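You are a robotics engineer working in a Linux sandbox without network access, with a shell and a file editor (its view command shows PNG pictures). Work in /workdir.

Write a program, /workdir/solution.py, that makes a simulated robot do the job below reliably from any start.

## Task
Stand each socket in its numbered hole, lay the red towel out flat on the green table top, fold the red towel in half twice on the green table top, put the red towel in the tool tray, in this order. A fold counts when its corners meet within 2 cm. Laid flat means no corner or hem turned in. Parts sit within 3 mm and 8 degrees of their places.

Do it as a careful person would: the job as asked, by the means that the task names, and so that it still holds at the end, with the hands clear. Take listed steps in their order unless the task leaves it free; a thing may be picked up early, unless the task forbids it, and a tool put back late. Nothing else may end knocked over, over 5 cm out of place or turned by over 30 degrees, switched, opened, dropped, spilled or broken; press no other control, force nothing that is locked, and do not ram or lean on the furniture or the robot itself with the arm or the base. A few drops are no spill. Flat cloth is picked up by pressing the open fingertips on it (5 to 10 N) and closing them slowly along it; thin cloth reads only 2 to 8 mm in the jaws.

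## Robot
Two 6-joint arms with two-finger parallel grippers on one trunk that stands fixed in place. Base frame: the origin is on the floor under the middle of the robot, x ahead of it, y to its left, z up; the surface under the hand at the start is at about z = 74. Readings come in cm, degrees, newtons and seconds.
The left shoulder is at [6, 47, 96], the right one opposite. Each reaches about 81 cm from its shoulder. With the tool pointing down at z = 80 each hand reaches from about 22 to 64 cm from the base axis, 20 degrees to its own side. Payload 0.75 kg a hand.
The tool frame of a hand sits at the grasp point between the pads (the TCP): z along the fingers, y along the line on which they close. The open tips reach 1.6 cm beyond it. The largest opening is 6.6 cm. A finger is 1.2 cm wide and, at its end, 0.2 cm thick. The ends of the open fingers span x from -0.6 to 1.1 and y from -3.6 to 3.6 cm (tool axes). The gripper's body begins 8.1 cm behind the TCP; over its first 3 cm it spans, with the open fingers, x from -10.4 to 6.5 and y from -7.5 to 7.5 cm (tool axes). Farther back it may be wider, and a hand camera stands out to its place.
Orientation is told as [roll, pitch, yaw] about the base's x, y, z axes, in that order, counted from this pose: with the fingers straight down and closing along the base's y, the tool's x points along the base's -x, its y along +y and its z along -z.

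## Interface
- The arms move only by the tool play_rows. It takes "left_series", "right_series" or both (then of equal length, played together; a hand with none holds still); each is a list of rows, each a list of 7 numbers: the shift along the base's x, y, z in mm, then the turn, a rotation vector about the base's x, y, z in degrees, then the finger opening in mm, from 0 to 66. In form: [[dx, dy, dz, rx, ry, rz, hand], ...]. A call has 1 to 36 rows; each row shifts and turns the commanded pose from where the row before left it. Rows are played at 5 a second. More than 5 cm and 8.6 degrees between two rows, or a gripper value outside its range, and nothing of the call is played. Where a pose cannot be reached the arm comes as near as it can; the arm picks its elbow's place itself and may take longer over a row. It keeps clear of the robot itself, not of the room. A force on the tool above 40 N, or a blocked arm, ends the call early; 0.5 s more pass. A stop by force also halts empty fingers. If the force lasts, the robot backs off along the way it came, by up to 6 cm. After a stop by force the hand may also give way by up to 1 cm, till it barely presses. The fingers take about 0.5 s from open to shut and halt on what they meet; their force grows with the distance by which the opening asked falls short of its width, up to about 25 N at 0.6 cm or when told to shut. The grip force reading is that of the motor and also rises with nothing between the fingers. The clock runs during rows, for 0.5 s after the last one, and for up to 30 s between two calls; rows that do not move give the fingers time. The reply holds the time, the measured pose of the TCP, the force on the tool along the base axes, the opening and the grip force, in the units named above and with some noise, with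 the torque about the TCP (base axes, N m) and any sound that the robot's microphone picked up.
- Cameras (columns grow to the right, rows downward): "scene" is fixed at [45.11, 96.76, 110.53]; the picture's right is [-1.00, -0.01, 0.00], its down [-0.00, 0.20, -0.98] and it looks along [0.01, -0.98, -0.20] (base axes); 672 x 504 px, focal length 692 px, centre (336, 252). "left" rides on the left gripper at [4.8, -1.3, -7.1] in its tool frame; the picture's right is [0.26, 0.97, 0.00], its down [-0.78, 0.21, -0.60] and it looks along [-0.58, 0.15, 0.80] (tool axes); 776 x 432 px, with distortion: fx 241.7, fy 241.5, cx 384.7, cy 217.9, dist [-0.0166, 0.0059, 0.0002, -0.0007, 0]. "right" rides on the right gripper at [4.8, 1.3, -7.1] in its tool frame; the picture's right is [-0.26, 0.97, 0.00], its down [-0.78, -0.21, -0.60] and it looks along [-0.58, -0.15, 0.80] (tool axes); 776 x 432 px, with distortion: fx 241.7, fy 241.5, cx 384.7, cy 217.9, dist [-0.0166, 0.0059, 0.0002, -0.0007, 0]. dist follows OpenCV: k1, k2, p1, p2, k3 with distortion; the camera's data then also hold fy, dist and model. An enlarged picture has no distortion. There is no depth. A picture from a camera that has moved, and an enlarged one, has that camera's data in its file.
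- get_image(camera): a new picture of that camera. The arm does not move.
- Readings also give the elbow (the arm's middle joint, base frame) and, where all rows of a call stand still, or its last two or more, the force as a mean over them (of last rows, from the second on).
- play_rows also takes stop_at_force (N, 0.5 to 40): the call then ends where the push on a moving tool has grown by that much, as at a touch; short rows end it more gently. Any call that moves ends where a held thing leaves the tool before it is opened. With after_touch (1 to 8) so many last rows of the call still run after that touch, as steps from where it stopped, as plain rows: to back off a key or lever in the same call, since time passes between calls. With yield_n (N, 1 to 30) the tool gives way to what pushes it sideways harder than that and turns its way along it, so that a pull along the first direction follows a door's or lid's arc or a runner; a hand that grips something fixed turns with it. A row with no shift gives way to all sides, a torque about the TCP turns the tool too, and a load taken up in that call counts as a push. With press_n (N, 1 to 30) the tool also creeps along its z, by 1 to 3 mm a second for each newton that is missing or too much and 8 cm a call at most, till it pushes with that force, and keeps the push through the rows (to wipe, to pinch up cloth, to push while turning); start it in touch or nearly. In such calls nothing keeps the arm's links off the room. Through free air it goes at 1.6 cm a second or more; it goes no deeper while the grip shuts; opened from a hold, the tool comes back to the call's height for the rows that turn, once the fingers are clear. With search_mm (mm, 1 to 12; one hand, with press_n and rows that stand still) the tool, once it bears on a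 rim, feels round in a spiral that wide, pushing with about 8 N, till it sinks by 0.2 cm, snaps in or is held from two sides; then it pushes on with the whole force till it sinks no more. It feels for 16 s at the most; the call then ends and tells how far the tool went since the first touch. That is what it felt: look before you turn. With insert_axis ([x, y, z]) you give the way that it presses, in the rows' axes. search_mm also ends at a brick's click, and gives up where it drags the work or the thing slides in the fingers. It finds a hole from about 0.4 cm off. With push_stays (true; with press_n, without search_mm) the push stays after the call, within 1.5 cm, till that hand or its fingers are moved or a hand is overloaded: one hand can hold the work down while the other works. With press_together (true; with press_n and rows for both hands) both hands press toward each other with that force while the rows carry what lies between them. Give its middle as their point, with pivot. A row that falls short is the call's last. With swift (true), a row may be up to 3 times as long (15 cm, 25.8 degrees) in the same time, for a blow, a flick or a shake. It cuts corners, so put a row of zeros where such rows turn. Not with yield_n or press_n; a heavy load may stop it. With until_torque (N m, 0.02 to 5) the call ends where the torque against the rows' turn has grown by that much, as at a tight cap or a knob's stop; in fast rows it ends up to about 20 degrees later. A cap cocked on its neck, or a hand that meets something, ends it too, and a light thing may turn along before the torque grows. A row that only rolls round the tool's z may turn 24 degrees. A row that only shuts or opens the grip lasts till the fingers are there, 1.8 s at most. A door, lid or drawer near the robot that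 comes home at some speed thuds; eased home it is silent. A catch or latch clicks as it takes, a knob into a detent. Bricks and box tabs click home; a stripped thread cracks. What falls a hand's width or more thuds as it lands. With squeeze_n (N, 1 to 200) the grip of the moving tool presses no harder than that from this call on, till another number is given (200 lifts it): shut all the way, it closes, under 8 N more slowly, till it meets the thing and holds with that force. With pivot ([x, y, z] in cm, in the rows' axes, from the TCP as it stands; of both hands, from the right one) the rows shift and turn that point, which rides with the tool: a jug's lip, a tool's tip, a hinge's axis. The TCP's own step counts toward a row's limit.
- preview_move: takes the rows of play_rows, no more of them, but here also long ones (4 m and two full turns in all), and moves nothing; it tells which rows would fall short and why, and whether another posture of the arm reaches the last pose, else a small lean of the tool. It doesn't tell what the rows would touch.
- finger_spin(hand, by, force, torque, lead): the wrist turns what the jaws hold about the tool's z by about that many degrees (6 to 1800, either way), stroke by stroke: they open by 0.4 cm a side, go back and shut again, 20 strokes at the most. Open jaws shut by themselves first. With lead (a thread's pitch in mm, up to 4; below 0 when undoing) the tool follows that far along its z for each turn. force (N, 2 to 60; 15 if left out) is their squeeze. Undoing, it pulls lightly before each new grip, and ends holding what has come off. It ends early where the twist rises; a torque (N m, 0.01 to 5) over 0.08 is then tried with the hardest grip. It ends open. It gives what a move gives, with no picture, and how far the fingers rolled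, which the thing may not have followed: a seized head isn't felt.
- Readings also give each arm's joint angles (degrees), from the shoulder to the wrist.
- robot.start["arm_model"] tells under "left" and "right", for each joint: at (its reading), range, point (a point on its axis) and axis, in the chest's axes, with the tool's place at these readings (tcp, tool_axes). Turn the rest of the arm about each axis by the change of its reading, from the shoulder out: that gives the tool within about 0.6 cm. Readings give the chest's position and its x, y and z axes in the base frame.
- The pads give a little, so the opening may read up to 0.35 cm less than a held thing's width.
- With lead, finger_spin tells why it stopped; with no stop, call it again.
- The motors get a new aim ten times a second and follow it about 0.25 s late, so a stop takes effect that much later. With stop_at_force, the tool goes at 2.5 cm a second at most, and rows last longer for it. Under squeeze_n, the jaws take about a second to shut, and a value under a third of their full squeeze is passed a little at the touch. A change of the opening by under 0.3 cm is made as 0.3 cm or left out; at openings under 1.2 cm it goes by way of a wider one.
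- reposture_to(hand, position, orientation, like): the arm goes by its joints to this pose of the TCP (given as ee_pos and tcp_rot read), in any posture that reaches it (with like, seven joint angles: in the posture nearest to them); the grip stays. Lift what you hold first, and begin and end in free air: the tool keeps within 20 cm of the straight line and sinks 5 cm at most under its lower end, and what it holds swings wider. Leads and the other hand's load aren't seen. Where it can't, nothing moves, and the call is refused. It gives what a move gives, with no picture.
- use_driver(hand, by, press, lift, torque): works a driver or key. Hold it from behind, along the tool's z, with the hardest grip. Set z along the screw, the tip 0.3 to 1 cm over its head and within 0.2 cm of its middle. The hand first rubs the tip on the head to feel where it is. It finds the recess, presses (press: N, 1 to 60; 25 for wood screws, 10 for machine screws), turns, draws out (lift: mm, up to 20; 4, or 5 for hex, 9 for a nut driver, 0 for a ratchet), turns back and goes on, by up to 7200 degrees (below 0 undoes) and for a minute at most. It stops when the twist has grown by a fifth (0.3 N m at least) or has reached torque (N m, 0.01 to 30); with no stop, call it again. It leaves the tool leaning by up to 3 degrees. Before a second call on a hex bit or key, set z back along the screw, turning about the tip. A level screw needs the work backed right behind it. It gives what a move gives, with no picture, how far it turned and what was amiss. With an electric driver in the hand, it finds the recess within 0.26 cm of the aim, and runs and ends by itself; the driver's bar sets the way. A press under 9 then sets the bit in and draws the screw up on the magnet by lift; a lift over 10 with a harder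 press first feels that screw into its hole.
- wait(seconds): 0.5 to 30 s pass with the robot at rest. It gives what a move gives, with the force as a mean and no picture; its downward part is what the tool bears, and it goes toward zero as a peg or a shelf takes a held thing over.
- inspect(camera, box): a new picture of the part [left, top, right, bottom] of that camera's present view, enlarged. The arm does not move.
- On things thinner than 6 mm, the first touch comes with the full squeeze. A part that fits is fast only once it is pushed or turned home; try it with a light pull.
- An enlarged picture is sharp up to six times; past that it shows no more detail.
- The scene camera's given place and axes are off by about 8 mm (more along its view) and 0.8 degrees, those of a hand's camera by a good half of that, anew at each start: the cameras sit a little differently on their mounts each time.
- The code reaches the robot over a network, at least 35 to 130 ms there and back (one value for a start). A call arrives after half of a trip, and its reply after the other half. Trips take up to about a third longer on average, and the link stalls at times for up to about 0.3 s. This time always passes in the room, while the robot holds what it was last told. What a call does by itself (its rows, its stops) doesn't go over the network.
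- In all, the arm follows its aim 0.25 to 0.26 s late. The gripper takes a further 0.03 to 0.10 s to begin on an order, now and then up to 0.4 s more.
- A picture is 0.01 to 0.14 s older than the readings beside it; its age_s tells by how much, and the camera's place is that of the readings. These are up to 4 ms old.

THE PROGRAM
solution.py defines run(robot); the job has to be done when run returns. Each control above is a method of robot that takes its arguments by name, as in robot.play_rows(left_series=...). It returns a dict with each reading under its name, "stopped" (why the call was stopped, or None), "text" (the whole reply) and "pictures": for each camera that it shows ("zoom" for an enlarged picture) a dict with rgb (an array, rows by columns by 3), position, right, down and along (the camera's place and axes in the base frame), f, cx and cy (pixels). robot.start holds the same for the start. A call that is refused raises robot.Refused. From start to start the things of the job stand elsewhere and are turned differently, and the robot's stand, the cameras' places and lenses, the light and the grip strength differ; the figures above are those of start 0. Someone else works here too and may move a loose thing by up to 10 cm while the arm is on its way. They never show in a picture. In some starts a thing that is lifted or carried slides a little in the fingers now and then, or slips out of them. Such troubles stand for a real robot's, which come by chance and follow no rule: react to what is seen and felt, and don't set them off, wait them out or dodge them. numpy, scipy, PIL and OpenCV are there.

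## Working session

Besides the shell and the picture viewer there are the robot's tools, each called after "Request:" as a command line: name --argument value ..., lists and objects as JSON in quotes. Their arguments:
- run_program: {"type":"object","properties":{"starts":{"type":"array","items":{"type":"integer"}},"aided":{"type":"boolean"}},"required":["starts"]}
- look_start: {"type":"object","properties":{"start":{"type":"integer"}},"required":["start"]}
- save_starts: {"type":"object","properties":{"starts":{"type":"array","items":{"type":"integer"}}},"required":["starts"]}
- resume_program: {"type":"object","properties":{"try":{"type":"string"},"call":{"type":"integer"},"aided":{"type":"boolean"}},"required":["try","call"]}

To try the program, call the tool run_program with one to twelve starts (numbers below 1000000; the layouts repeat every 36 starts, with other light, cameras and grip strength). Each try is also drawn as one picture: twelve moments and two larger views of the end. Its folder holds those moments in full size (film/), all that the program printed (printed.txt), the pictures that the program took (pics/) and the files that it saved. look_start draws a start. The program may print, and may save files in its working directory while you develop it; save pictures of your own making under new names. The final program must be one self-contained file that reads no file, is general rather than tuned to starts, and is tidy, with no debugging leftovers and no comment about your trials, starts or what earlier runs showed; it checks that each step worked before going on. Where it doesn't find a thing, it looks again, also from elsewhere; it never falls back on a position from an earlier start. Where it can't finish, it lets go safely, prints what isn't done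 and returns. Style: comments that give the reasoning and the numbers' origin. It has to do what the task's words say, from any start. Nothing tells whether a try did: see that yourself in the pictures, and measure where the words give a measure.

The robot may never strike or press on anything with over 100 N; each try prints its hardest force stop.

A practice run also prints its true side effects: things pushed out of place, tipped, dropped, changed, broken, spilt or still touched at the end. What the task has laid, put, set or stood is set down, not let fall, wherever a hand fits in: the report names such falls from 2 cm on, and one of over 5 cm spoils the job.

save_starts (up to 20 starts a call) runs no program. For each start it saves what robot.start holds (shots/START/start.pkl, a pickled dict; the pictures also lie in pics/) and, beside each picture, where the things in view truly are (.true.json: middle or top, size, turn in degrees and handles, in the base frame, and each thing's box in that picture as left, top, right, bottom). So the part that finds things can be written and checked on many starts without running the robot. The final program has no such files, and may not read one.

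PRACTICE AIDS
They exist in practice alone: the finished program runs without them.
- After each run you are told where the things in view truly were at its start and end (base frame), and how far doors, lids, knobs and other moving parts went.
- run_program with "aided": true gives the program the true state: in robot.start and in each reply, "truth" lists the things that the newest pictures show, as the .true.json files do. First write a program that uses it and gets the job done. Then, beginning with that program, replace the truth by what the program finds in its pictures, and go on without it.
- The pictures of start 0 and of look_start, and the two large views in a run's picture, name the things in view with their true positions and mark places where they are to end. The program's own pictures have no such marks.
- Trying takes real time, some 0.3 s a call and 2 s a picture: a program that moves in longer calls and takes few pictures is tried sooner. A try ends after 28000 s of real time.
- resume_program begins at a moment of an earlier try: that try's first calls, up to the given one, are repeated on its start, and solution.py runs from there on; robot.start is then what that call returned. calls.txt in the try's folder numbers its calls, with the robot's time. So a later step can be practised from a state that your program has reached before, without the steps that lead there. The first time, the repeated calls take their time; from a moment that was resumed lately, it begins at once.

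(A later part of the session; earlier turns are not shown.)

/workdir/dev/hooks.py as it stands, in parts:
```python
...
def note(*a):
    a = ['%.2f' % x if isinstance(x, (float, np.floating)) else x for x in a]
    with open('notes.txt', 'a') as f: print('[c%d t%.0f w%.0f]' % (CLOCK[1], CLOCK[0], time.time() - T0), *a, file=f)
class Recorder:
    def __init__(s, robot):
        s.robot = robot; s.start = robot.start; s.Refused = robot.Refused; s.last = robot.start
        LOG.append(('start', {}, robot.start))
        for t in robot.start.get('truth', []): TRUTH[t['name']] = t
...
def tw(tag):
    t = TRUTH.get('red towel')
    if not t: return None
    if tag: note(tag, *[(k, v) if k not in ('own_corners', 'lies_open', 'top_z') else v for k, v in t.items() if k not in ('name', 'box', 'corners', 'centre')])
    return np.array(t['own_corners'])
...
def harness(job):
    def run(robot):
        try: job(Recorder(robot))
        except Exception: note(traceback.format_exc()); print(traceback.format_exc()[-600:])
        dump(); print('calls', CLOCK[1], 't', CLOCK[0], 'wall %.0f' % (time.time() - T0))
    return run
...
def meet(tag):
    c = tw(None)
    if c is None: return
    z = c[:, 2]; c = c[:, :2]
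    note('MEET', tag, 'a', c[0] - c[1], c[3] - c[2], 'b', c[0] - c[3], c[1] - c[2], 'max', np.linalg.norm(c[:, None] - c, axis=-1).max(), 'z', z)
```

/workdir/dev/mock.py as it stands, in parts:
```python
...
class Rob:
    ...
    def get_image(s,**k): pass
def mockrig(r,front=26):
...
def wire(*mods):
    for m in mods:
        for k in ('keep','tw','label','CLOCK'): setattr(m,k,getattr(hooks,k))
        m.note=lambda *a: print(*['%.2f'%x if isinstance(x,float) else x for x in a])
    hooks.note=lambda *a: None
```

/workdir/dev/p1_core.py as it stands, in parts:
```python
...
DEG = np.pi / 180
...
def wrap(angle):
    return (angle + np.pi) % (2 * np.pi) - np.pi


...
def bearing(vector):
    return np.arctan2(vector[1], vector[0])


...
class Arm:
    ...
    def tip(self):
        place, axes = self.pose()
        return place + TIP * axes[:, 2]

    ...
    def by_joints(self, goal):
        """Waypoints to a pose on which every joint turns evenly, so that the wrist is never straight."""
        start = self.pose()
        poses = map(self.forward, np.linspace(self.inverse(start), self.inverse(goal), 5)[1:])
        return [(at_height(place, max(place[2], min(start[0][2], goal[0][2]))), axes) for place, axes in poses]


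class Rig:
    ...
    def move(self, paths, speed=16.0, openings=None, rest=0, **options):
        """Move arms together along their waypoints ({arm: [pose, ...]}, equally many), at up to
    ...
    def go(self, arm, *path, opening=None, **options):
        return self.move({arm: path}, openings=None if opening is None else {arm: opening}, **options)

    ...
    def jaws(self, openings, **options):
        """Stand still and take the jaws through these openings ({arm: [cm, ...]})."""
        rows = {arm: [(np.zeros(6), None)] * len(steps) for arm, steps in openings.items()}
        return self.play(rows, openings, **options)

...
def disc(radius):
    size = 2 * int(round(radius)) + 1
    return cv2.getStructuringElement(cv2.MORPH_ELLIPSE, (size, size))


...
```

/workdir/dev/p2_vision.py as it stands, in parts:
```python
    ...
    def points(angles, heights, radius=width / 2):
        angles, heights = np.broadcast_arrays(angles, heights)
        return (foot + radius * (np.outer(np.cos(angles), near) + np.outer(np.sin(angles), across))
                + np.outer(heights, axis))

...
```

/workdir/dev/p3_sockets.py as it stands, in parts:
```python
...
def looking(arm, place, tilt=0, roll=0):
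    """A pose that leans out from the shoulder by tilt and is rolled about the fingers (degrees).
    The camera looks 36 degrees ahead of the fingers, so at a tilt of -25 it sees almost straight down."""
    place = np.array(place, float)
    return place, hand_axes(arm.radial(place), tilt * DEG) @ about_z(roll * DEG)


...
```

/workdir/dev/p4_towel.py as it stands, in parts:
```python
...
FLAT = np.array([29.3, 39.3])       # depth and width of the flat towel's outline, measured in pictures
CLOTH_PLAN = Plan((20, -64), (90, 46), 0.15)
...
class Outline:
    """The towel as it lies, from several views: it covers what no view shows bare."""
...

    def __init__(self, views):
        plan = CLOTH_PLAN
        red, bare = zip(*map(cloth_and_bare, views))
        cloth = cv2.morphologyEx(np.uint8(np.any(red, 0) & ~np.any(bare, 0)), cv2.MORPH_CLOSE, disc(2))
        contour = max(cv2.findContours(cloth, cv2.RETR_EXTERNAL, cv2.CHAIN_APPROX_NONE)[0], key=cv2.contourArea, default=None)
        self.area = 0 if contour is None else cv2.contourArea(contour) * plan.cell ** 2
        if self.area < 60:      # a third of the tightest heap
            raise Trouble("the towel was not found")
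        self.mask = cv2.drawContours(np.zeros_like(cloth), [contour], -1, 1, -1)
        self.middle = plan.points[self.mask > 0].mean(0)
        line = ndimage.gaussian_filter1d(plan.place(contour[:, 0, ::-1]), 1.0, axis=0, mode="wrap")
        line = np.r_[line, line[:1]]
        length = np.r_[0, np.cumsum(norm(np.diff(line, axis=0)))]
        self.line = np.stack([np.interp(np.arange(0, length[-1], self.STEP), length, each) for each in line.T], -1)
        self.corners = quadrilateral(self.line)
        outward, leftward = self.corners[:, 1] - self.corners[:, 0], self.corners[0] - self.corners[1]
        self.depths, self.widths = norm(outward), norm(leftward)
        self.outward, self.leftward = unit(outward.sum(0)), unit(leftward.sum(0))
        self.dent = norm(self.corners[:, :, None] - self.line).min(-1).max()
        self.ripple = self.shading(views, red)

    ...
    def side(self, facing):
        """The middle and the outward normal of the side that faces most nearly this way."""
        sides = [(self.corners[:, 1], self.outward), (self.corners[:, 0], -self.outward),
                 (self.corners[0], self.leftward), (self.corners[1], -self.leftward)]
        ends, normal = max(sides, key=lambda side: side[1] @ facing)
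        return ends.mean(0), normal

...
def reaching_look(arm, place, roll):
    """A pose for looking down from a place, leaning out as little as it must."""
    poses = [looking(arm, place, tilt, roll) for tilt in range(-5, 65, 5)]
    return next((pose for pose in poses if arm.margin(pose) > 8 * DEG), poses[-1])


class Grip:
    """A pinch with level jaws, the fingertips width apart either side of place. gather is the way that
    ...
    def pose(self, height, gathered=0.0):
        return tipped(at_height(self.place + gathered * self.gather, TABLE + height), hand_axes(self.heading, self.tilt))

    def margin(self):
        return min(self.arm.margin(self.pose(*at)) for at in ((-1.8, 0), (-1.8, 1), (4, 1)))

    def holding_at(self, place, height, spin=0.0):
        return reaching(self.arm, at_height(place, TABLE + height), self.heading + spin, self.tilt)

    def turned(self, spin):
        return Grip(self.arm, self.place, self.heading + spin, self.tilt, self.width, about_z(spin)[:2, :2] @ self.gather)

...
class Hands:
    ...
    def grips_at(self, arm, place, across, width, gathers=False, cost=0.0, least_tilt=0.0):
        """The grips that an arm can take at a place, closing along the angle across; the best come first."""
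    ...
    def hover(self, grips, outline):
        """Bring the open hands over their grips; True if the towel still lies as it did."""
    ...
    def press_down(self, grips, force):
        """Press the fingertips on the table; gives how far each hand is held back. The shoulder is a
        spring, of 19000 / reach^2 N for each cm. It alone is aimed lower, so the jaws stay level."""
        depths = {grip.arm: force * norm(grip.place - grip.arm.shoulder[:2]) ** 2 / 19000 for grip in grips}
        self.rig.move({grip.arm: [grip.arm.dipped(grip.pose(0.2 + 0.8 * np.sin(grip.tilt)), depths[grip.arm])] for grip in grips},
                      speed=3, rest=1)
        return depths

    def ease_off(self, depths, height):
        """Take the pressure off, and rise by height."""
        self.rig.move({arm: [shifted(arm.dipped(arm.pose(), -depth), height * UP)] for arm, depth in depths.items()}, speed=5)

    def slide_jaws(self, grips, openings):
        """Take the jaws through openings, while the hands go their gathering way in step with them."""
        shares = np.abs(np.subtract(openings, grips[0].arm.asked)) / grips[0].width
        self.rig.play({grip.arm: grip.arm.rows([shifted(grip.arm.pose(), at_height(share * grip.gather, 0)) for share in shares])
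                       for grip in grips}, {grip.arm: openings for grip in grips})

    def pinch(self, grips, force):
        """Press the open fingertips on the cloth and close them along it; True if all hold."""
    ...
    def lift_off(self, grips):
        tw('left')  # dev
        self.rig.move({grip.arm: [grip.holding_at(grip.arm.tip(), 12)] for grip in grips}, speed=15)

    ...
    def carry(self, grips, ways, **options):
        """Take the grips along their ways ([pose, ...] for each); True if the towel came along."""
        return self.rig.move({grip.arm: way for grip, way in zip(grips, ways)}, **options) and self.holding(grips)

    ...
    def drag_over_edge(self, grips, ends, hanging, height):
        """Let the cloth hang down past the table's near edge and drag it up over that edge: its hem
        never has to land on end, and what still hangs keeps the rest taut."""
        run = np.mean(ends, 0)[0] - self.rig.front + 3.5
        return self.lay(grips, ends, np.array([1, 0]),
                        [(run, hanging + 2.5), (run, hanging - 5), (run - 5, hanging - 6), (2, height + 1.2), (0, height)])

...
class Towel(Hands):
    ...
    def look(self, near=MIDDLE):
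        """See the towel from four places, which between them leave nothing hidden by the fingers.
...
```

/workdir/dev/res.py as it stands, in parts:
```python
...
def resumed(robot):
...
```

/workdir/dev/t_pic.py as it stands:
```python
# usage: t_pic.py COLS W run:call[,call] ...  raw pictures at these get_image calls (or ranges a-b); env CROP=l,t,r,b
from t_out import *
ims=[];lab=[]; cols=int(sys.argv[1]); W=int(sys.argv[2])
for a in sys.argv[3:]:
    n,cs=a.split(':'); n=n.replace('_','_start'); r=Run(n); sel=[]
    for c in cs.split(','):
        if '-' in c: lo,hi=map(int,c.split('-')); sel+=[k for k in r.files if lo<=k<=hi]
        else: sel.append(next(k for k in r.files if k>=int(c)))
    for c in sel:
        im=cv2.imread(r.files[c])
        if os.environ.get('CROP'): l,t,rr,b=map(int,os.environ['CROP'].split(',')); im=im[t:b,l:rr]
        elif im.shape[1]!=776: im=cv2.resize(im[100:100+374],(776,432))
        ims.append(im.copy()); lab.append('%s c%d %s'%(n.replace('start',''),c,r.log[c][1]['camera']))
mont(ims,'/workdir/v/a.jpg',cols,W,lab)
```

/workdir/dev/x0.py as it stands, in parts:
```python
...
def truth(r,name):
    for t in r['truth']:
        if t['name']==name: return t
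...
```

```bash
cd /workdir/dev; cat > t_f3.py <<'E'
import glob,re,sys,ast,numpy as np
np.set_printoptions(precision=1,suppress=True,linewidth=200)
for d in sorted(sum([glob.glob('../runs/'+a) for a in sys.argv[1:]],[])):
    L=open(d+'/notes.txt').read().splitlines(); seen=None
    for i,l in enumerate(L):
        m=re.search(r'\] (seen) ([\d.]+) (\[\[.*\]\])',l)
        if m: seen=np.array(ast.literal_eval(m.group(3)))
        if '] FOLD2' in l:
            out=[]
            for k in L[i+1:i+16]:
                if '] pinch ' in k: out.append(re.sub(r'.*pinch ','',k)[:46])
                m=re.search(r'\] (pinched|up|left) ([\d.]+) (\[\[.*\]\])',k)
                if m:
                    c=np.array(ast.literal_eval(m.group(3)))
                    if m.group(1)=='pinched': out.append('top %s dy %s'%(m.group(2),(c-seen)[:,1]))
                    elif m.group(1)=='up': out.append('UP z %s'%(c[:,2]-float(m.group(2))))
                if 'MEET' in k: out.append(re.search(r'max [\d.]+',k).group(0)); break
            print(d[8:].replace('start',''),l.split()[0],*out)
E
python3 t_f3.py '017_*' '018_*' '019_*' '020_*' '021_*'
```

```text
017_0 [c288 ('right', 4, 10, 0.62, 0.22, 25.5) top 78.70 dy [ 0.1 -1.1  1.8  1.8] UP z [-21. -21. -21. -21.] max 14.56
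017_11 [c160 ('right', 4, 0, 0.88, 0.8, 16.8) top 79.60 dy [ 3.1  3.3 -1.9 -1.8] UP z [-20.2 -19.5 -20.2 -20.2] max 5.80
017_2 [c307 ('right', 0, 0, 0.46, 0.38, 4.2) top 79.30 dy [-2.4 -2.3  2.4  2.5] UP z [-20.7 -20.7 -20.7 -16.2] max 11.46
017_20 [c182 ('right', 3, 10, 0.9, 0.29, 27.5) top 80.50 dy [-2.4 -3.   2.6  2.5] UP z [-22.1 -20.  -20.6 -21.8] max 6.30
017_26 [c221 ('right', 0, 0, 0.37, 0.34, 28.5) top 79.50 dy [ 4.7  4.  -2.4 -2.3] UP z [-17.9 -19.4 -20.7 -19.2] max 6.90
017_5 [c188 ('right', 13, 10, 0.28, 0.23, 5.5) top 80.10 dy [0.7 0.5 3.4 3.1] UP z [-18.5 -19.6 -18.3 -20. ] max 15.07
017_8 [c299 ('right', 0, 5, 0.7, 0.28, 20.9) top 81.00 dy [ 3.4  3.  -1.  -0.8] UP z [-20.8 -21.4 -22.2 -21.6] max 8.16
018_20 [c140 ('right', 0, 0, 0.0, 0.0, 21.1) top 76.00 dy [2.3 2.3 3.8 3.8] max 37.41
018_20 [c156 ('right', 0, 0, 0.32, 0.22, 26.9) top 78.80 dy [1.8 0.8 3.6 3.6] UP z [-22.2 -21.7 -18.2 -21. ] max 18.79
018_29 [c116 ('right', 0, 0, 0.41, 0.41, 32.9) top 79.10 dy [ 3.9  3.9 -0.9 -0.9] UP z [-18.2 -19.  -21.6 -21.6] max 3.91
018_5 [c141 ('right', 0, 0, 0.9, 0.39, 8.4) top 78.80 dy [ 2.2  2.3 -2.2 -2.8] UP z [-19.5 -20.4 -20.3 -18.4] max 1.72
018_8 [c163 ('right', 0, 0, 0.5, 0.42, 4.1) top 80.40 dy [-2.8 -3.   4.5  4.4] UP z [-20.  -19.5 -18.  -19.1] max 6.29
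020_36 [c170 ('right', 1, 0, 1.03, 0.94, 18.9) 11.00 [(0.94 top 76.80 dy [ 2.   2.  -2.1 -2. ] max 39.51
020_36 [c189 ('right', 1, 0, 1.04, 0.97, 18.2) 8.00 [(0.97, top 77.10 dy [ 1.9  2.  -1.8 -2. ] max 39.51
020_36 [c208 ('right', 1, 0, 1.08, 1.0, 18.1) 8.00 [(1.0, 1 top 76.90 dy [ 1.8  1.9 -2.  -2.2] max 39.31
020_36 [c227 ('right', 1, 0, 1.06, 0.98, 19.0) 8.00 [(0.98, top 76.70 dy [ 1.8  1.8 -1.7 -1.7] max 39.71
020_36 [c246 ('right', 1, 0, 1.26, 0.91, 22.0) 11.00 [(0.91 top 78.20 dy [ 2.4  2.3 -1.6 -1.8] max 39.21
020_36 [c265 ('right', 1, 0, 1.08, 1.03, 20.0) 8.00 [(1.03, top 76.90 dy [ 2.2  2.2 -1.5 -1.5] max 38.71
020_36 [c284 ('right', 1, 5, 1.07, 1.0, 17.8) 11.00 [(1.0,  top 76.10 dy [ 1.9  1.9 -1.6 -1.7] max 39.41
020_37 [c173 ('right', 0, 0, 1.02, 0.95, 19.7) 8.00 [(0.95, top 76.70 dy [ 3.   3.  -1.2 -1.4] max 38.90
020_37 [c192 ('right', 0, 0, 0.3, 0.3, 22.8) 8.00 [(0.3, 22 top 79.70 dy [ 3.7  3.2 -1.9 -2.5] UP z [-18.6 -21.1 -21.3 -18.4] max 6.59
020_42 [c153 ('right', 0, 0, 0.36, 0.36, 31.6) 8.00 [(0.36, top 79.00 dy [ 3.5  3.3 -2.2 -2.1] UP z [-20.2 -22.3 -22.5 -20.9] max 3.51
020_49 [c115 ('right', 0, 0, 0.48, 0.32, 22.8) 8.00 [(0.32, top 77.50 dy [ 3.2  3.3 -3.1 -3.2] max 38.32
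020_51 [c195 ('right', -2, 0, 1.03, 0.99, 17.7) 8.00 [(0.99 top 76.30 dy [-1.7 -1.7  2.6  2.8] max 39.92
021_41 [c255 ('right', 0, 0, 0.59, 0.39, 32.8) 8.00 [(0.56, top 76.60 dy [ 1.7  1.7 -1.4 -1.4] max 36.52
021_41 [c277 ('right', 0, 0, 0.45, 0.33, 33.3) 8.00 [(0.43, top 78.40 dy [ 2.2  2.2 -1.6 -1.5] max 37.32
021_41 [c299 ('right', 0, 0, 0.44, 0.33, 32.9) 8.00 [(0.42, top 77.80 dy [ 2.1  2.1 -2.3 -2.3] max 36.61
021_41 [c321 ('right', 0, 0, 0.44, 0.33, 33.6) 8.00 [(0.42, top 78.50 dy [ 2.4  2.4 -1.5 -1.5] UP z [-19.4 -19.8 -20.  -19.5] max 1.08
021_44 [c284 ('right', 0, 0, 0.46, 0.2, 32.8) 8.00 [(0.2, 3 top 77.30 dy [ 2.4  2.3 -0.4 -1.3] max 39.24
021_44 [c305 ('right', -1, 0, 0.35, 0.21, 33.0) 8.00 [(0.21 top 79.00 dy [ 2.2  2.1 -1.7 -1.9] max 37.14
021_44 [c326 ('right', -2, 0, 0.36, 0.26, 33.4) 8.00 [(0.33 top 77.60 dy [ 3.1  2.6 -1.6 -1.6] max 35.84
021_44 [c348 ('right', -2, 0, 0.82, 0.31, 33.3) 8.00 [(0.4, top 78.80 dy [ 2.3  1.4 -1.  -1. ] UP z [-15.9 -20.  -20.  -19.5] max 6.72
021_47 [c349 ('right', 0, 0, 0.34, 0.21, 32.9) 8.00 [(0.23, top 76.90 dy [-1.3 -1.5  2.5  2.4] max 37.82
021_47 [c371 ('right', -1, 0, 0.21, 0.21, 32.9) 8.00 [(0.21 top 76.70 dy [ 0.1 -0.5  3.3  3.4] max 35.95
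021_47 [c392 ('right', -2, 0, 0.7, 0.21, 32.5) 8.00 [(0.21, top 77.10 dy [-0.7 -1.1  1.7  1.7] max 35.86
021_50 [c293 ('right', 0, 0, 0.48, 0.2, 28.6) 8.00 [(0.2, 2 top 76.80 dy [-0.3 -1.6  3.8  3.6] max 37.86
021_50 [c314 ('right', -5, 0, 0.35, 0.24, 28.9) 8.00 [(0.34 top 78.40 dy [-1.  -1.   1.7  1.5] max 37.31
021_50 [c336 ('right', -4, 0, 0.9, 0.85, 28.0) 8.00 [(0.85, top 77.80 dy [-0.8 -0.6  1.7  1.8] UP z [-22.2 -19.8 -18.4 -21. ] max 12.14
021_52 [c352 ('right', 0, 0, 0.74, 0.32, 33.1) 8.00 [(0.41, top 78.50 dy [ 2.   2.  -2.  -2.1] max 37.94
021_56 [c272 ('right', 0, 0, 0.5, 0.28, 33.1) 8.00 [(0.28,  top 78.20 dy [-1.8 -2.3  2.   1.9] max 39.55
021_56 [c293 ('right', -2, 0, 0.35, 0.35, 32.9) 8.00 [(0.35 top 77.80 dy [-1.7 -1.7  2.2  2. ] max 39.18
021_56 [c314 ('right', -3, 0, 0.5, 0.38, 32.8) 8.00 [(0.47, top 77.70 dy [-1.5 -1.6  1.6  1.5] max 39.29
021_56 [c336 ('right', -4, 0, 0.65, 0.3, 33.1) 8.00 [(0.3,  top 78.30 dy [-1.9 -2.6  1.7  1.6] UP z [-21.7 -19.3 -20.2 -21.3] max 6.80
021_71 [c248 ('right', 0, 0, 0.29, 0.29, 33.5) 8.00 [(0.29, top 78.70 dy [ 2.3  2.3 -2.1 -2.1] max 39.44
021_71 [c269 ('right', 0, 0, 0.88, 0.84, 32.6) 8.00 [(0.84, top 76.60 dy [ 1.8  1.7 -1.3 -1.3] UP z [-18.3 -22.2 -22.2 -19.7] max 15.40
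021_72 [c323 ('right', 0, 0, 0.32, 0.23, 27.7) 8.00 [(0.29, top 78.20 dy [ 2.6  2.6 -2.1 -2.1] max 35.30
021_72 [c345 ('right', -1, 0, 0.81, 0.23, 27.9) 8.00 [(0.23 top 78.30 dy [1.5 1.5 0.2 0.1] max 35.01
```

```bash
cd /workdir/dev; cp p4_towel.py old_p4_v6.py; cat e15.py | head -30; tail -3 ../runs/020_start49/calls.txt; sed -n 112,116p ../runs/020_start49/calls.txt | cut -c1-150; python3 mkres.py 020_start49:113; grep -n "wall\|find_tray" ../runs/020_start49/notes.txt | head -3
```

```text
from p4_towel import *  # dev
from hooks import *  # dev

def meet(tag):
    c = tw(None)[:, :2]
    note('MEET', tag, 'a', c[0] - c[1], c[3] - c[2], 'b', c[0] - c[3], c[1] - c[2], 'max', norm(c[:, None] - c).max(), 'z', tw(None)[:, 2])

def job(robot):
    keep('start', robot.start)
    rng = np.random.default_rng(int(robot.start['pictures']['scene']['rgb'].sum()))
    rig = Rig(robot)
    views = survey(rig)
    t = Towel(rig, [(find_tray(views[:3]), TRAY_SIZE, 78.5), (find_block(views[2:5], range(5)), BLOCK_SIZE, 79)])
    t.look(-14)
    done = None
    while CLOCK[0] < 460:
        if done is None: t.open_further()
        elif done == 0: note('FLAT'); t.fold_lengthwise()
        elif done == 1: t.fold_crosswise(rng.choice([8.0, 11.0]))
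        else:
            note('STOW'); g = t.take_quarter()
            if g:
                g = g.turned(-np.pi / 2); L = 16.5
                t.touch_down([g], [np.array([44.0, -20.0])], np.array([0, -1]), L, L + 7, 1.5); t.let_go([g])
        t.look(-8 if done in (1, 2) else MIDDLE)
        if done is not None: meet(['fold1', 'fold2', 'stow'][done])
        f = t.outline.folds()
        if done is not None and (f is None or done == 2): t.force = rng.choice([2.0, 3.5]); note('REOPEN', t.force)
        if t.outline.area > 700: t.force = 6.0
        done = f if f == 0 or (done in (0, 1) and f is not None) else None
297 476.5 s play_rows
298 476.6 s get_image
299 476.7 s get_image
112 181.1 s get_image
113 184.3 s play_rows
114 184.3 s get_image
115 184.4 s get_image
116 186.9 s play_rows
020_start49:113 184.3 [[29.4, -22.8, 74.4], [29.6, -22.6, 74.1], [30.0, 16.9, 74.1], [29.7, 16.2, 74.1]]
2:[c18 t23 w80] wall -64.25 24.00
3:[c18 t23 w81] find_tray [ 38.6  -46.9    1.62] 1.20
```

```bash
cd /workdir/dev; python3 - <<'E'
s=open('p4_towel.py').read()
s=s.replace('''    def __init__(self, views):
        plan = CLOTH_PLAN
        red, bare = zip(*map(cloth_and_bare, views))
        cloth = cv2.morphologyEx(np.uint8(np.any(red, 0) & ~np.any(bare, 0)), cv2.MORPH_CLOSE, disc(2))
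''','''    def __init__(self, views, up_to=np.inf):
        plan = CLOTH_PLAN
        red, bare = zip(*map(cloth_and_bare, views))
        cloth = np.any(red, 0) & ~np.any(bare, 0) & (plan.points[..., 0] < up_to)
        cloth = cv2.morphologyEx(np.uint8(cloth), cv2.MORPH_CLOSE, disc(2))
''')
open('p4_towel.py','w').write(s)
E
cat > e17.py <<'E'
from p4_towel import *  # dev
from hooks import *  # dev

class T(Towel):
    def shot(self, left=True):
        self.rig.robot.get_image(camera='scene')
        if left: self.rig.look(self.rig.left)

    def drape(self, inset, width, force):
        rig, outline, arm = self.rig, self.outline, self.rig.right
        edge, normal = outline.side(np.array([0, -1]))
        place = edge - (inset + width / 2) * normal
        grip = Grip(arm, place, bearing(normal) + 1.5 * np.pi, 0, width, -width / 2 * normal)
        grips = [grip]
        note('DRAPE', inset, width, grip.margin() / DEG, edge, normal, outline.corners)
        self.hover(grips, outline)
        rig.go(rig.left, *rig.left.by_joints(looking(rig.left, (40, 6, 88), 25, -20)), speed=20)
        self.shot(False)
        self.pinch(grips, force)
        self.shot(); rig.look(arm)
        reach = inset + width
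        hanging = FLAT[1] - reach
        y = -19
        here = arm.tip()[:2]
        top = np.array([34, -12])
        spin = wrap(np.pi - bearing(normal))
        rig.go(rig.left, *rig.left.by_joints(looking(rig.left, (34, 14, 100), 10, -25)), speed=20)
        way = [grip.holding_at(here + s * (top - here), h) for s, h in ((0, 3), (0.25, 10), (0.6, 22), (1, hanging + 3))]
        ok = self.carry(grips, [way], speed=10, rest=2)
        tw('up'); self.shot()
        grip = grip.turned(spin); grips = [grip]
        f = rig.front
        way = [grip.holding_at((f - 3.5, y), hanging + 3), grip.holding_at((f - 3.5, y), 24)]
        ok = ok and self.carry(grips, [way], speed=10, rest=2)
        tw('hanging'); self.shot(False)
        end = f + 3 + hanging
        way = [grip.holding_at((x, y), h) for x, h in np.linspace((f + 1.5, 22), (end, 7), 8)]
        ok = ok and self.carry(grips, [way], speed=9, rest=2)
        tw('dragged'); self.shot(False)
        view = rig.look(rig.left)
        lower = Outline([view], f + 17)
        near, back = lower.side(np.array([-1, 0]))
        note('lower', lower.corners, near, back, arm.tip())
        fold, target = near - FLAT[1] / 2 * back, near - reach * back
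        r = FLAT[1] / 2 - reach
        spin = wrap(bearing(back) - np.pi)
        grip = grip.turned(spin); grips = [grip]
        way = [grip.holding_at(fold - 0.5 * r * back, 0.75 * r), grip.holding_at(fold, r - 1), grip.holding_at(fold + 0.5 * r * back, 0.6 * r), grip.holding_at(target, 2.5)]
        ok = ok and self.carry(grips, [way], speed=7, rest=1)
        tw('down'); self.shot()
        undo = Grip(arm, target, grip.heading, 0, width, -grip.gather)
        rig.go(arm, undo.pose(1.2), speed=5)
        depths = self.press_down([undo], 4.0)
        tw('pressed')
        self.slide_jaws([undo], [*np.linspace(1.0, width, 6), width])
        tw('opened')
        self.ease_off(depths, 4)
        self.lift_off([undo])
        self.shot(); rig.look(arm)

def job(robot):
    rig = resumed(robot)
    t = T(rig, np.array([38.6, -46.9, 1.62]), np.array([75, -45, 0, 76.6, 0, 0]))
    t.look()
    t.drape(1.2, 6.0, 7.0)
    t.look(-12)
    meet('fold2')

run = harness(job)
E
./build.sh p1_core.py p2_vision.py p3_sockets.py p4_towel.py hooks.py res.py e17.py; cat x7.py | head -30
```

```text
2197 lines
from mock import *
import time, p3_sockets
wire(p4_towel); p4_towel.meet=lambda t:None
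for name in sys.argv[1:]:
    r=Run(name); rig=mockrig(r,31 if name.endswith('start36') else 26)
    for a in rig.arms: a.squeeze=25
    t=Towel(rig,np.array([40,-47,1.57]),np.array([70,-45,1.0,76.6]))
    def home(): rig.move({arm: arm.by_joints(reaching_look(arm, (38, arm.side * 15, 105), arm.side * -30)) for arm in rig.arms})
    home(); t.look=home; t.stretch=lambda g: 21.0
    Outline.has_moved=lambda s,v: False
    for c,v in outlines(r):
        hooks.TRUTH.update(r.truth[c]); t0=time.time(); t.outline=o=Outline(v); print('--',name,c,int(o.area),o.depths,o.widths,'%.1f'%o.dent); rig.n=0
        if o.is_flat(): t.fold_lengthwise()
        elif o.is_strip(): t.fold_crosswise(0.2)
        elif o.is_quarter(2):
            for t.mode,t.tray in ((0,np.array([40,-47,1.57])),(1,np.array([40,-47,1.57])),(0,np.array([43,-46,0.])),(0,np.array([47.4,-46.9,3.1]))):
                print(t.stow(np.array([1,0])),rig.right.tip()); home()
            break
        else: t.open_further()
        home(); print('cpu %.1f sim %.0f'%(time.time()-t0,rig.n))
```

```bash
cd /workdir/dev; cat mock.py
```

```text
from t_out import *
import p4_towel, hooks, sys
np.set_printoptions(precision=1,suppress=True,linewidth=200)
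class Rob:
    last={'left_gripper_force':0,'right_gripper_force':0}
    def get_image(s,**k): pass
def mockrig(r,front=26):
    rig=r.rig; rig.front=front; rig.wall=-63.6; rig.robot=Rob(); rig.n=0
    def play(rows,openings,**o):
        for arm in rows:
            aim=rows[arm][-1][1]
            for st,a in rows[arm]:
                assert norm(st[:3])<=50 and norm(st[3:])<=8.6,(arm.name,st)
                if a is not None:
                    m=arm.margin(arm.forward(a[0]+arm.errors[:6]))
                    if m<-3*DEG: print('   margin',arm.name,m/DEG,arm.forward(a[0])[0]); break
            if aim is not None: arm.read,arm.lead=aim
            arm.asked=openings[arm][-1]; arm.opening=max(arm.asked,0.25)
        rig.n+=len(rows[arm])/5+0.6
        g=rig.hand_gap(rig.left.pose(),rig.right.pose())
        if g<2: print('   gap',g)
        return True
    rig.play=play; rig.look=lambda arm: None
    return rig
def wire(*mods):
    for m in mods:
        for k in ('keep','tw','label','CLOCK'): setattr(m,k,getattr(hooks,k))
        m.note=lambda *a: print(*['%.2f'%x if isinstance(x,float) else x for x in a])
    hooks.note=lambda *a: None
```

```bash
cd /workdir/dev; cat > x8.py <<'E'
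from mock import *
import e17
wire(p4_towel,e17); p4_towel.meet=lambda t:None
r=Run('020_start49')
for front in (24,31):
    rig=mockrig(r,front)
    for a in rig.arms: a.squeeze=25
    t=e17.T(rig,np.array([40,-47,1.57]),np.array([70,-45,1.0,76.6]))
    rig.move({arm: arm.by_joints(reaching_look(arm, (38, arm.side * 15, 105), arm.side * -30)) for arm in rig.arms})
    O=p4_towel.Outline
    O.has_moved=lambda s,v: False
    hooks.TRUTH.update(r.truth[115])
    t.outline=O([r.V[c] for c in (111,112,114,115)])
    class L:
        corners=0
        def __init__(s,*a): pass
        def side(s,f): return np.array([front+4,-19.]),np.array([-1.,0])
    e17.Outline=L; rig.n=0
    t.drape(1.2,6,7); print(rig.n)
E
python3 x8.py
```

```text
DRAPE 1.20 6 19.65 [ 35.6 -22.9] [ 0. -1.] [[[ 27.9  17. ]
  [ 42.6  16.6]]

 [[ 28.2 -22.9]
  [ 43.1 -22.8]]]
pinch ('right', 180, 0, 0.25, 0.25, 25) 7 [(0.25, 25)]
lower 0 [ 28. -19.] [-1.  0.] [ 59.1 -19.   81. ]
47.2
DRAPE 1.20 6 19.65 [ 35.6 -22.9] [ 0. -1.] [[[ 27.9  17. ]
  [ 42.6  16.6]]

 [[ 28.2 -22.9]
  [ 43.1 -22.8]]]
pinch ('right', 180, 0, 0.25, 0.25, 25) 7 [(0.25, 25)]
lower 0 [ 35. -19.] [-1.  0.] [ 66.1 -19.   81. ]
47.2
```

Request:
resume_program --try "020_start49" --call 113 --aided true

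```text
start 49: the program ran to its end; ended at 246 s after 44 calls; force stops 0; side effects: none; picture: runs/022_start49/film.png
truly, at the start (base frame, cm): socket block middle [76.6, -41.0, 75.3], turned 9.0 degrees; thirteen millimetre socket middle [44.3, -53.6, 76.3], turned -88.0 degrees; seventeen millimetre socket middle [33.3, -38.5, 76.3], turned -88.0 degrees; nineteen millimetre socket middle [39.0, -46.3, 76.3], turned -88.0 degrees; twenty-two millimetre socket middle [33.8, -54.0, 76.3], turned -88.0 degrees; twenty-seven millimetre socket middle [43.8, -38.6, 76.3], turned -88.0 degrees; red towel middle [46.5, -21.3, 75.4], its own corners [[40.6, -19.1, 74.1], [40.0, -32.1, 77.6], [51.5, -35.0, 74.1], [58.9, -11.7, 74.1]], 38% lying open; green table top top [60.0, 7.7, 74.0], turned 90.0 degrees; tray top [39.0, -46.8, 74.4], turned -88.0 degrees; tool tray middle [39.0, -46.8, 75.1], turned -88.0 degrees
truly, at the end (base frame, cm): socket block middle [76.6, -41.0, 75.3], turned 9.0 degrees; thirteen millimetre socket middle [44.3, -53.6, 76.3], turned -88.0 degrees; seventeen millimetre socket middle [33.3, -38.5, 76.3], turned -88.0 degrees; nineteen millimetre socket middle [39.0, -46.3, 76.3], turned -88.0 degrees; twenty-two millimetre socket middle [33.8, -54.0, 76.3], turned -88.0 degrees; twenty-seven millimetre socket middle [43.8, -38.6, 76.3], turned -88.0 degrees; red towel middle [36.2, -18.9, 74.7], its own corners [[31.0, -12.3, 74.4], [31.3, -12.2, 74.5], [24.8, -13.1, 74.4], [27.0, -11.8, 75.1]], 27% lying open; green table top top [60.0, 7.7, 74.0], turned 90.0 degrees; tray top [39.0, -46.8, 74.4], turned -88.0 degrees; tool tray middle [39.0, -46.8, 75.1], turned -88.0 degrees
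calls 44 t 246.2 wall 647
```

```bash
cd /workdir/dev; cut -c1-230 ../runs/022_start49/notes.txt; python3 t_pic.py 3 620 022_49:8-37
```

```text
[c0 t0 w443] RESUMED 020_start49 113
[c0 t0 w443] wall -64.25 24.00
[c6 t191 w456] OUTLINE area 582 middle [35.47 -3.17] [14.66 14.91] [40.02 39.23] 1.09 1
[c6 t191 w456] seen 75.70 [[29.4, -22.8, 74.4], [29.6, -22.6, 74.1], [30.0, 16.9, 74.1], [29.7, 16.2, 74.1]] 0.51
[c6 t191 w456] DRAPE 1.20 6.00 19.63 [ 35.65 -22.88] [ 0.01 -1.  ] [[[ 27.86  17.  ]
  [ 42.51  16.48]]

 [[ 28.19 -23.02]
  [ 43.1  -22.75]]]
[c15 t208 w491] pinch ('right', 180, 0, 0.4, 0.4, 22.8) 7.00 [(0.4, 22.8)]
[c15 t208 w491] pinched 77.60 [[29.9, -17.3, 74.8], [30.0, -17.4, 74.1], [30.1, 17.6, 74.1], [29.8, 16.8, 74.1]] 0.45
[c20 t214 w520] up 110.40 [[28.3, -12.8, 107.7], [28.4, -12.7, 106.8], [29.7, -11.0, 74.1], [28.5, -11.9, 75.8]] 0.06
[c23 t220 w545] hanging 99.60 [[21.4, -12.6, 96.3], [21.6, -12.6, 95.6], [20.5, -15.2, 62.3], [21.5, -13.7, 64.7]] 0.06
[c25 t226 w575] dragged 81.70 [[59.3, -12.7, 78.9], [59.6, -12.6, 78.1], [28.1, -12.7, 74.4], [30.3, -11.4, 75.1]] 0.41
[c27 t226 w577] lower [[[ 27.2  -11.18]
  [ 41.72 -11.29]]

 [[ 28.34 -27.19]
  [ 38.72 -25.82]]] [ 27.77 -19.19] [-1.   -0.05] [ 58.89 -19.04  79.95]
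[c28 t231 w604] down 79.30 [[35.7, -12.6, 75.8], [35.9, -12.4, 75.2], [28.1, -12.7, 74.4], [30.3, -11.4, 75.1]] 0.26
[c32 t234 w617] pressed 78.20 [[35.4, -12.3, 74.9], [35.6, -12.2, 74.6], [28.3, -13.1, 74.4], [30.4, -11.7, 75.1]] 0.26
[c33 t236 w625] opened 78.00 [[31.0, -12.3, 74.6], [31.4, -12.2, 74.6], [24.9, -13.1, 74.4], [27.1, -11.7, 75.1]] 0.27
[c34 t238 w630] left 77.90 [[31.0, -12.3, 74.4], [31.3, -12.2, 74.5], [24.8, -13.1, 74.4], [27.0, -11.8, 75.1]] 0.27
[c44 t246 w647] OUTLINE area 303 middle [ 34.73 -18.9 ] [21.41 20.38] [14.53 15.17] 1.50 None
[c44 t246 w647] seen 77.90 [[31.0, -12.3, 74.4], [31.3, -12.2, 74.5], [24.8, -13.1, 74.4], [27.0, -11.8, 75.1]] 0.27
[c44 t246 w647] MEET fold2 a [-0.3 -0.1] [2.2 1.3] b [ 4.  -0.5] [6.5 0.9] max 6.56 z [74.4 74.5 74.4 75.1]
```

View /workdir/v/a.jpg

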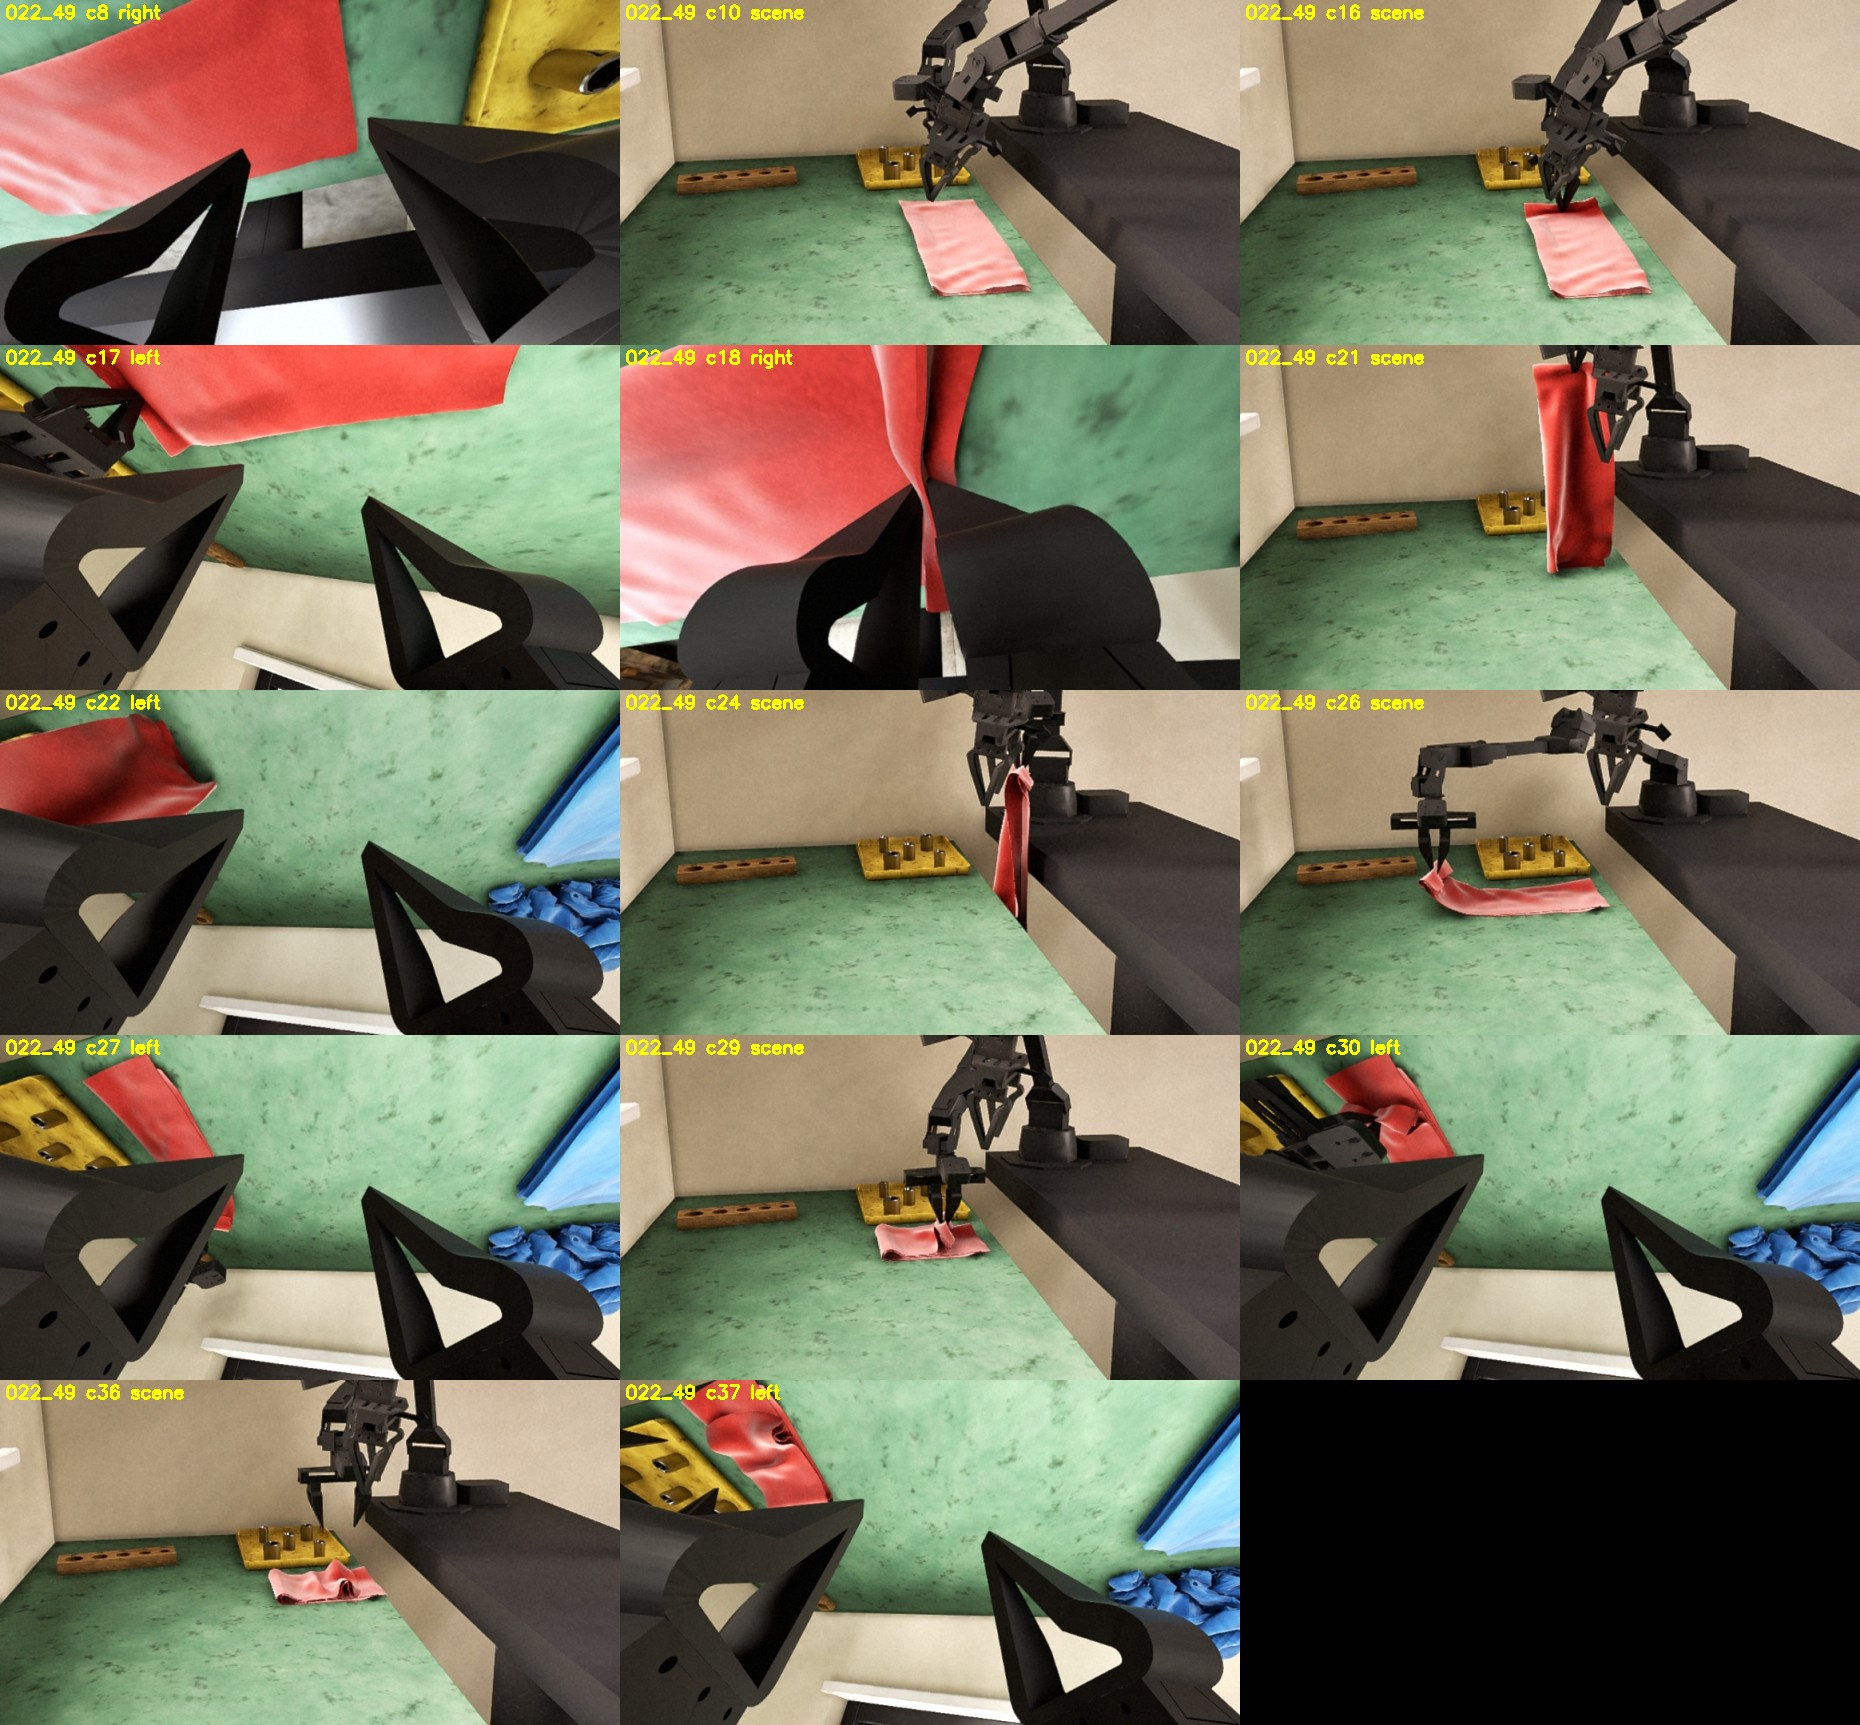

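```bash
cd /workdir/dev
cat > e18.py <<'E'
from p4_towel import *  # dev
from hooks import *  # dev

class T(Towel):
    def shot(self, left=True):
        self.rig.robot.get_image(camera='scene')
        if left: self.rig.look(self.rig.left)

    def gather(self, grip, force, until):
        rig = self.rig
        rig.go(grip.arm, grip.pose(1.2), speed=5)
        depths = self.press_down([grip], force)
        self.slide_jaws([grip], [*np.linspace(grip.width, until, 7)[1:], until])
        tw('gathered')
        self.ease_off(depths, 1.0)
        rig.jaws({grip.arm: [grip.width] * 2})
        rig.look(grip.arm)
        tw('released')

    def tall(self, until, force):
        rig, outline, arm = self.rig, self.outline, self.rig.right
        grip = self.grips_at(rig.right, outline.corners.mean((0, 1)), bearing(outline.leftward), 6.5)[0]
        grips = [grip]
        self.hover(grips, outline)
        rig.go(rig.left, *rig.left.by_joints(looking(rig.left, (24, 16, 86), 20, -10)), speed=20)
        rig.move({grip.arm: [grip.pose(3)] for grip in grips}, speed=8)
        self.gather(grip, force, until)
        rig.look(rig.left)
        self.pinch(grips, force)
        rig.look(arm); self.shot()
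        hanging = 14
        lifted = self.carry(grips, [[grip.holding_at(grip.arm.tip(), hanging + 4)]], speed=8, rest=2)
        tw('up'); self.shot()
        rig.go(rig.left, *rig.left.by_joints(looking(rig.left, (34, 20, 100), 10, -25)), speed=20)
        grip = grip.turned(np.pi / 2 - grip.heading); grips = [grip]
        end = np.array([rig.front + 5 + hanging, -16])
        self.drag_over_edge(grips, [end], hanging, 1.5)
        self.shot(False)
        rig.jaws({arm: [2.0, 4.0]})
        self.shot(False)
        rig.go(arm, grip.holding_at(end + [2, 0], 2.5), grip.holding_at(end + [7, 0], 4), speed=5)
        self.lift_off(grips)
        self.shot(False)

def job(robot):
    rig = resumed(robot)
    t = T(rig, np.array([38.6, -46.9, 1.62]), np.array([75, -45, 0, 76.6, 0, 0]))
    t.look()
    t.tall(2.0, 8.0)
    t.look(-12)
    meet('fold2')

run = harness(job)
E
./build.sh p1_core.py p2_vision.py p3_sockets.py p4_towel.py hooks.py res.py e18.py
```

```text
2181 lines
```

Request:
resume_program --try "020_start49" --call 113 --aided true

```text
start 49: the program ran to its end; ended at 242 s after 44 calls; force stops 0; side effects: none; picture: runs/023_start49/film.png
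truly, at the start (base frame, cm): socket block middle [76.6, -41.0, 75.3], turned 9.0 degrees; thirteen millimetre socket middle [44.3, -53.6, 76.3], turned -88.0 degrees; seventeen millimetre socket middle [33.3, -38.5, 76.3], turned -88.0 degrees; nineteen millimetre socket middle [39.0, -46.3, 76.3], turned -88.0 degrees; twenty-two millimetre socket middle [33.8, -54.0, 76.3], turned -88.0 degrees; twenty-seven millimetre socket middle [43.8, -38.6, 76.3], turned -88.0 degrees; red towel middle [46.5, -21.3, 75.4], its own corners [[40.6, -19.1, 74.1], [40.0, -32.1, 77.6], [51.5, -35.0, 74.1], [58.9, -11.7, 74.1]], 38% lying open; green table top top [60.0, 7.7, 74.0], turned 90.0 degrees; tray top [39.0, -46.8, 74.4], turned -88.0 degrees; tool tray middle [39.0, -46.8, 75.1], turned -88.0 degrees
truly, at the end (base frame, cm): socket block middle [76.6, -41.0, 75.3], turned 9.0 degrees; thirteen millimetre socket middle [44.3, -53.6, 76.3], turned -88.0 degrees; seventeen millimetre socket middle [33.3, -38.5, 76.3], turned -88.0 degrees; nineteen millimetre socket middle [39.0, -46.3, 76.3], turned -88.0 degrees; twenty-two millimetre socket middle [33.8, -54.0, 76.3], turned -88.0 degrees; twenty-seven millimetre socket middle [43.8, -38.6, 76.3], turned -88.0 degrees; red towel middle [36.1, -15.3, 75.3], its own corners [[30.5, -20.8, 74.1], [38.0, -13.0, 74.1], [22.1, -20.5, 69.0], [28.7, -22.2, 74.1]], 27% lying open; green table top top [60.0, 7.7, 74.0], turned 90.0 degrees; tray top [39.0, -46.8, 74.4], turned -88.0 degrees; tool tray middle [39.0, -46.8, 75.1], turned -88.0 degrees
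calls 44 t 241.7 wall 211
```

```bash
cd /workdir/dev; cut -c1-230 ../runs/023_start49/notes.txt; python3 t_pic.py 3 620 023_49:8-45
```

```text
[c0 t0 w2] RESUMED 020_start49 113
[c0 t0 w2] wall -64.25 24.00
[c6 t191 w14] OUTLINE area 582 middle [35.5  -3.17] [14.71 14.91] [39.98 39.25] 1.09 1
[c6 t191 w14] seen 75.70 [[29.4, -22.8, 74.4], [29.6, -22.6, 74.1], [30.0, 16.9, 74.1], [29.7, 16.2, 74.1]] 0.51
[c13 t204 w44] STOPPED stopped in row 7 (right hand): the held thing left the tool; the commanded pose is now the measured one
[c13 t204 w44] gathered 77.40 [[29.4, -20.2, 74.3], [29.6, -20.0, 74.1], [30.3, 15.1, 74.1], [29.9, 14.1, 74.1]] 0.45
[c16 t207 w58] released 77.30 [[29.5, -19.6, 74.3], [29.6, -19.4, 74.1], [30.3, 15.3, 74.1], [29.9, 14.2, 74.1]] 0.46
[c22 t214 w84] pinch ('right', 0, 0, 0.86, 0.84, 15.1) 8.00 [(0.84, 15.1)]
[c22 t214 w84] pinched 78.00 [[27.9, -15.5, 74.3], [28.2, -15.6, 74.1], [29.1, 13.7, 74.1], [28.9, 12.2, 74.1]] 0.40
[c26 t218 w104] up 95.40 [[31.5, -4.9, 77.2], [35.7, -11.2, 74.1], [35.7, 8.5, 74.1], [32.4, -3.6, 75.6]] 0.15
[c30 t224 w139] hanging 93.80 [[21.7, -22.0, 75.9], [30.5, -15.8, 74.1], [19.8, -6.4, 65.5], [19.7, -21.0, 73.9]] 0.13
[c32 t230 w170] down 80.60 [[29.1, -20.6, 74.1], [37.1, -13.4, 74.1], [22.4, -20.1, 67.7], [27.0, -21.7, 74.1]] 0.25
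[c36 t234 w193] left 80.50 [[30.5, -20.8, 74.1], [38.0, -13.0, 74.1], [22.1, -20.5, 69.0], [28.7, -22.2, 74.1]] 0.27
[c44 t242 w211] OUTLINE area 271 middle [ 34.78 -16.04] [19.27 25.61] [10.73 17.48] 1.80 None
[c44 t242 w211] seen 80.50 [[30.5, -20.8, 74.1], [38.0, -13.0, 74.1], [22.1, -20.5, 69.0], [28.7, -22.2, 74.1]] 0.27
[c44 t242 w211] MEET fold2 a [-7.5 -7.8] [ 6.6 -1.7] b [1.8 1.4] [15.9  7.5] max 17.58 z [74.1 74.1 69.  74.1]
```

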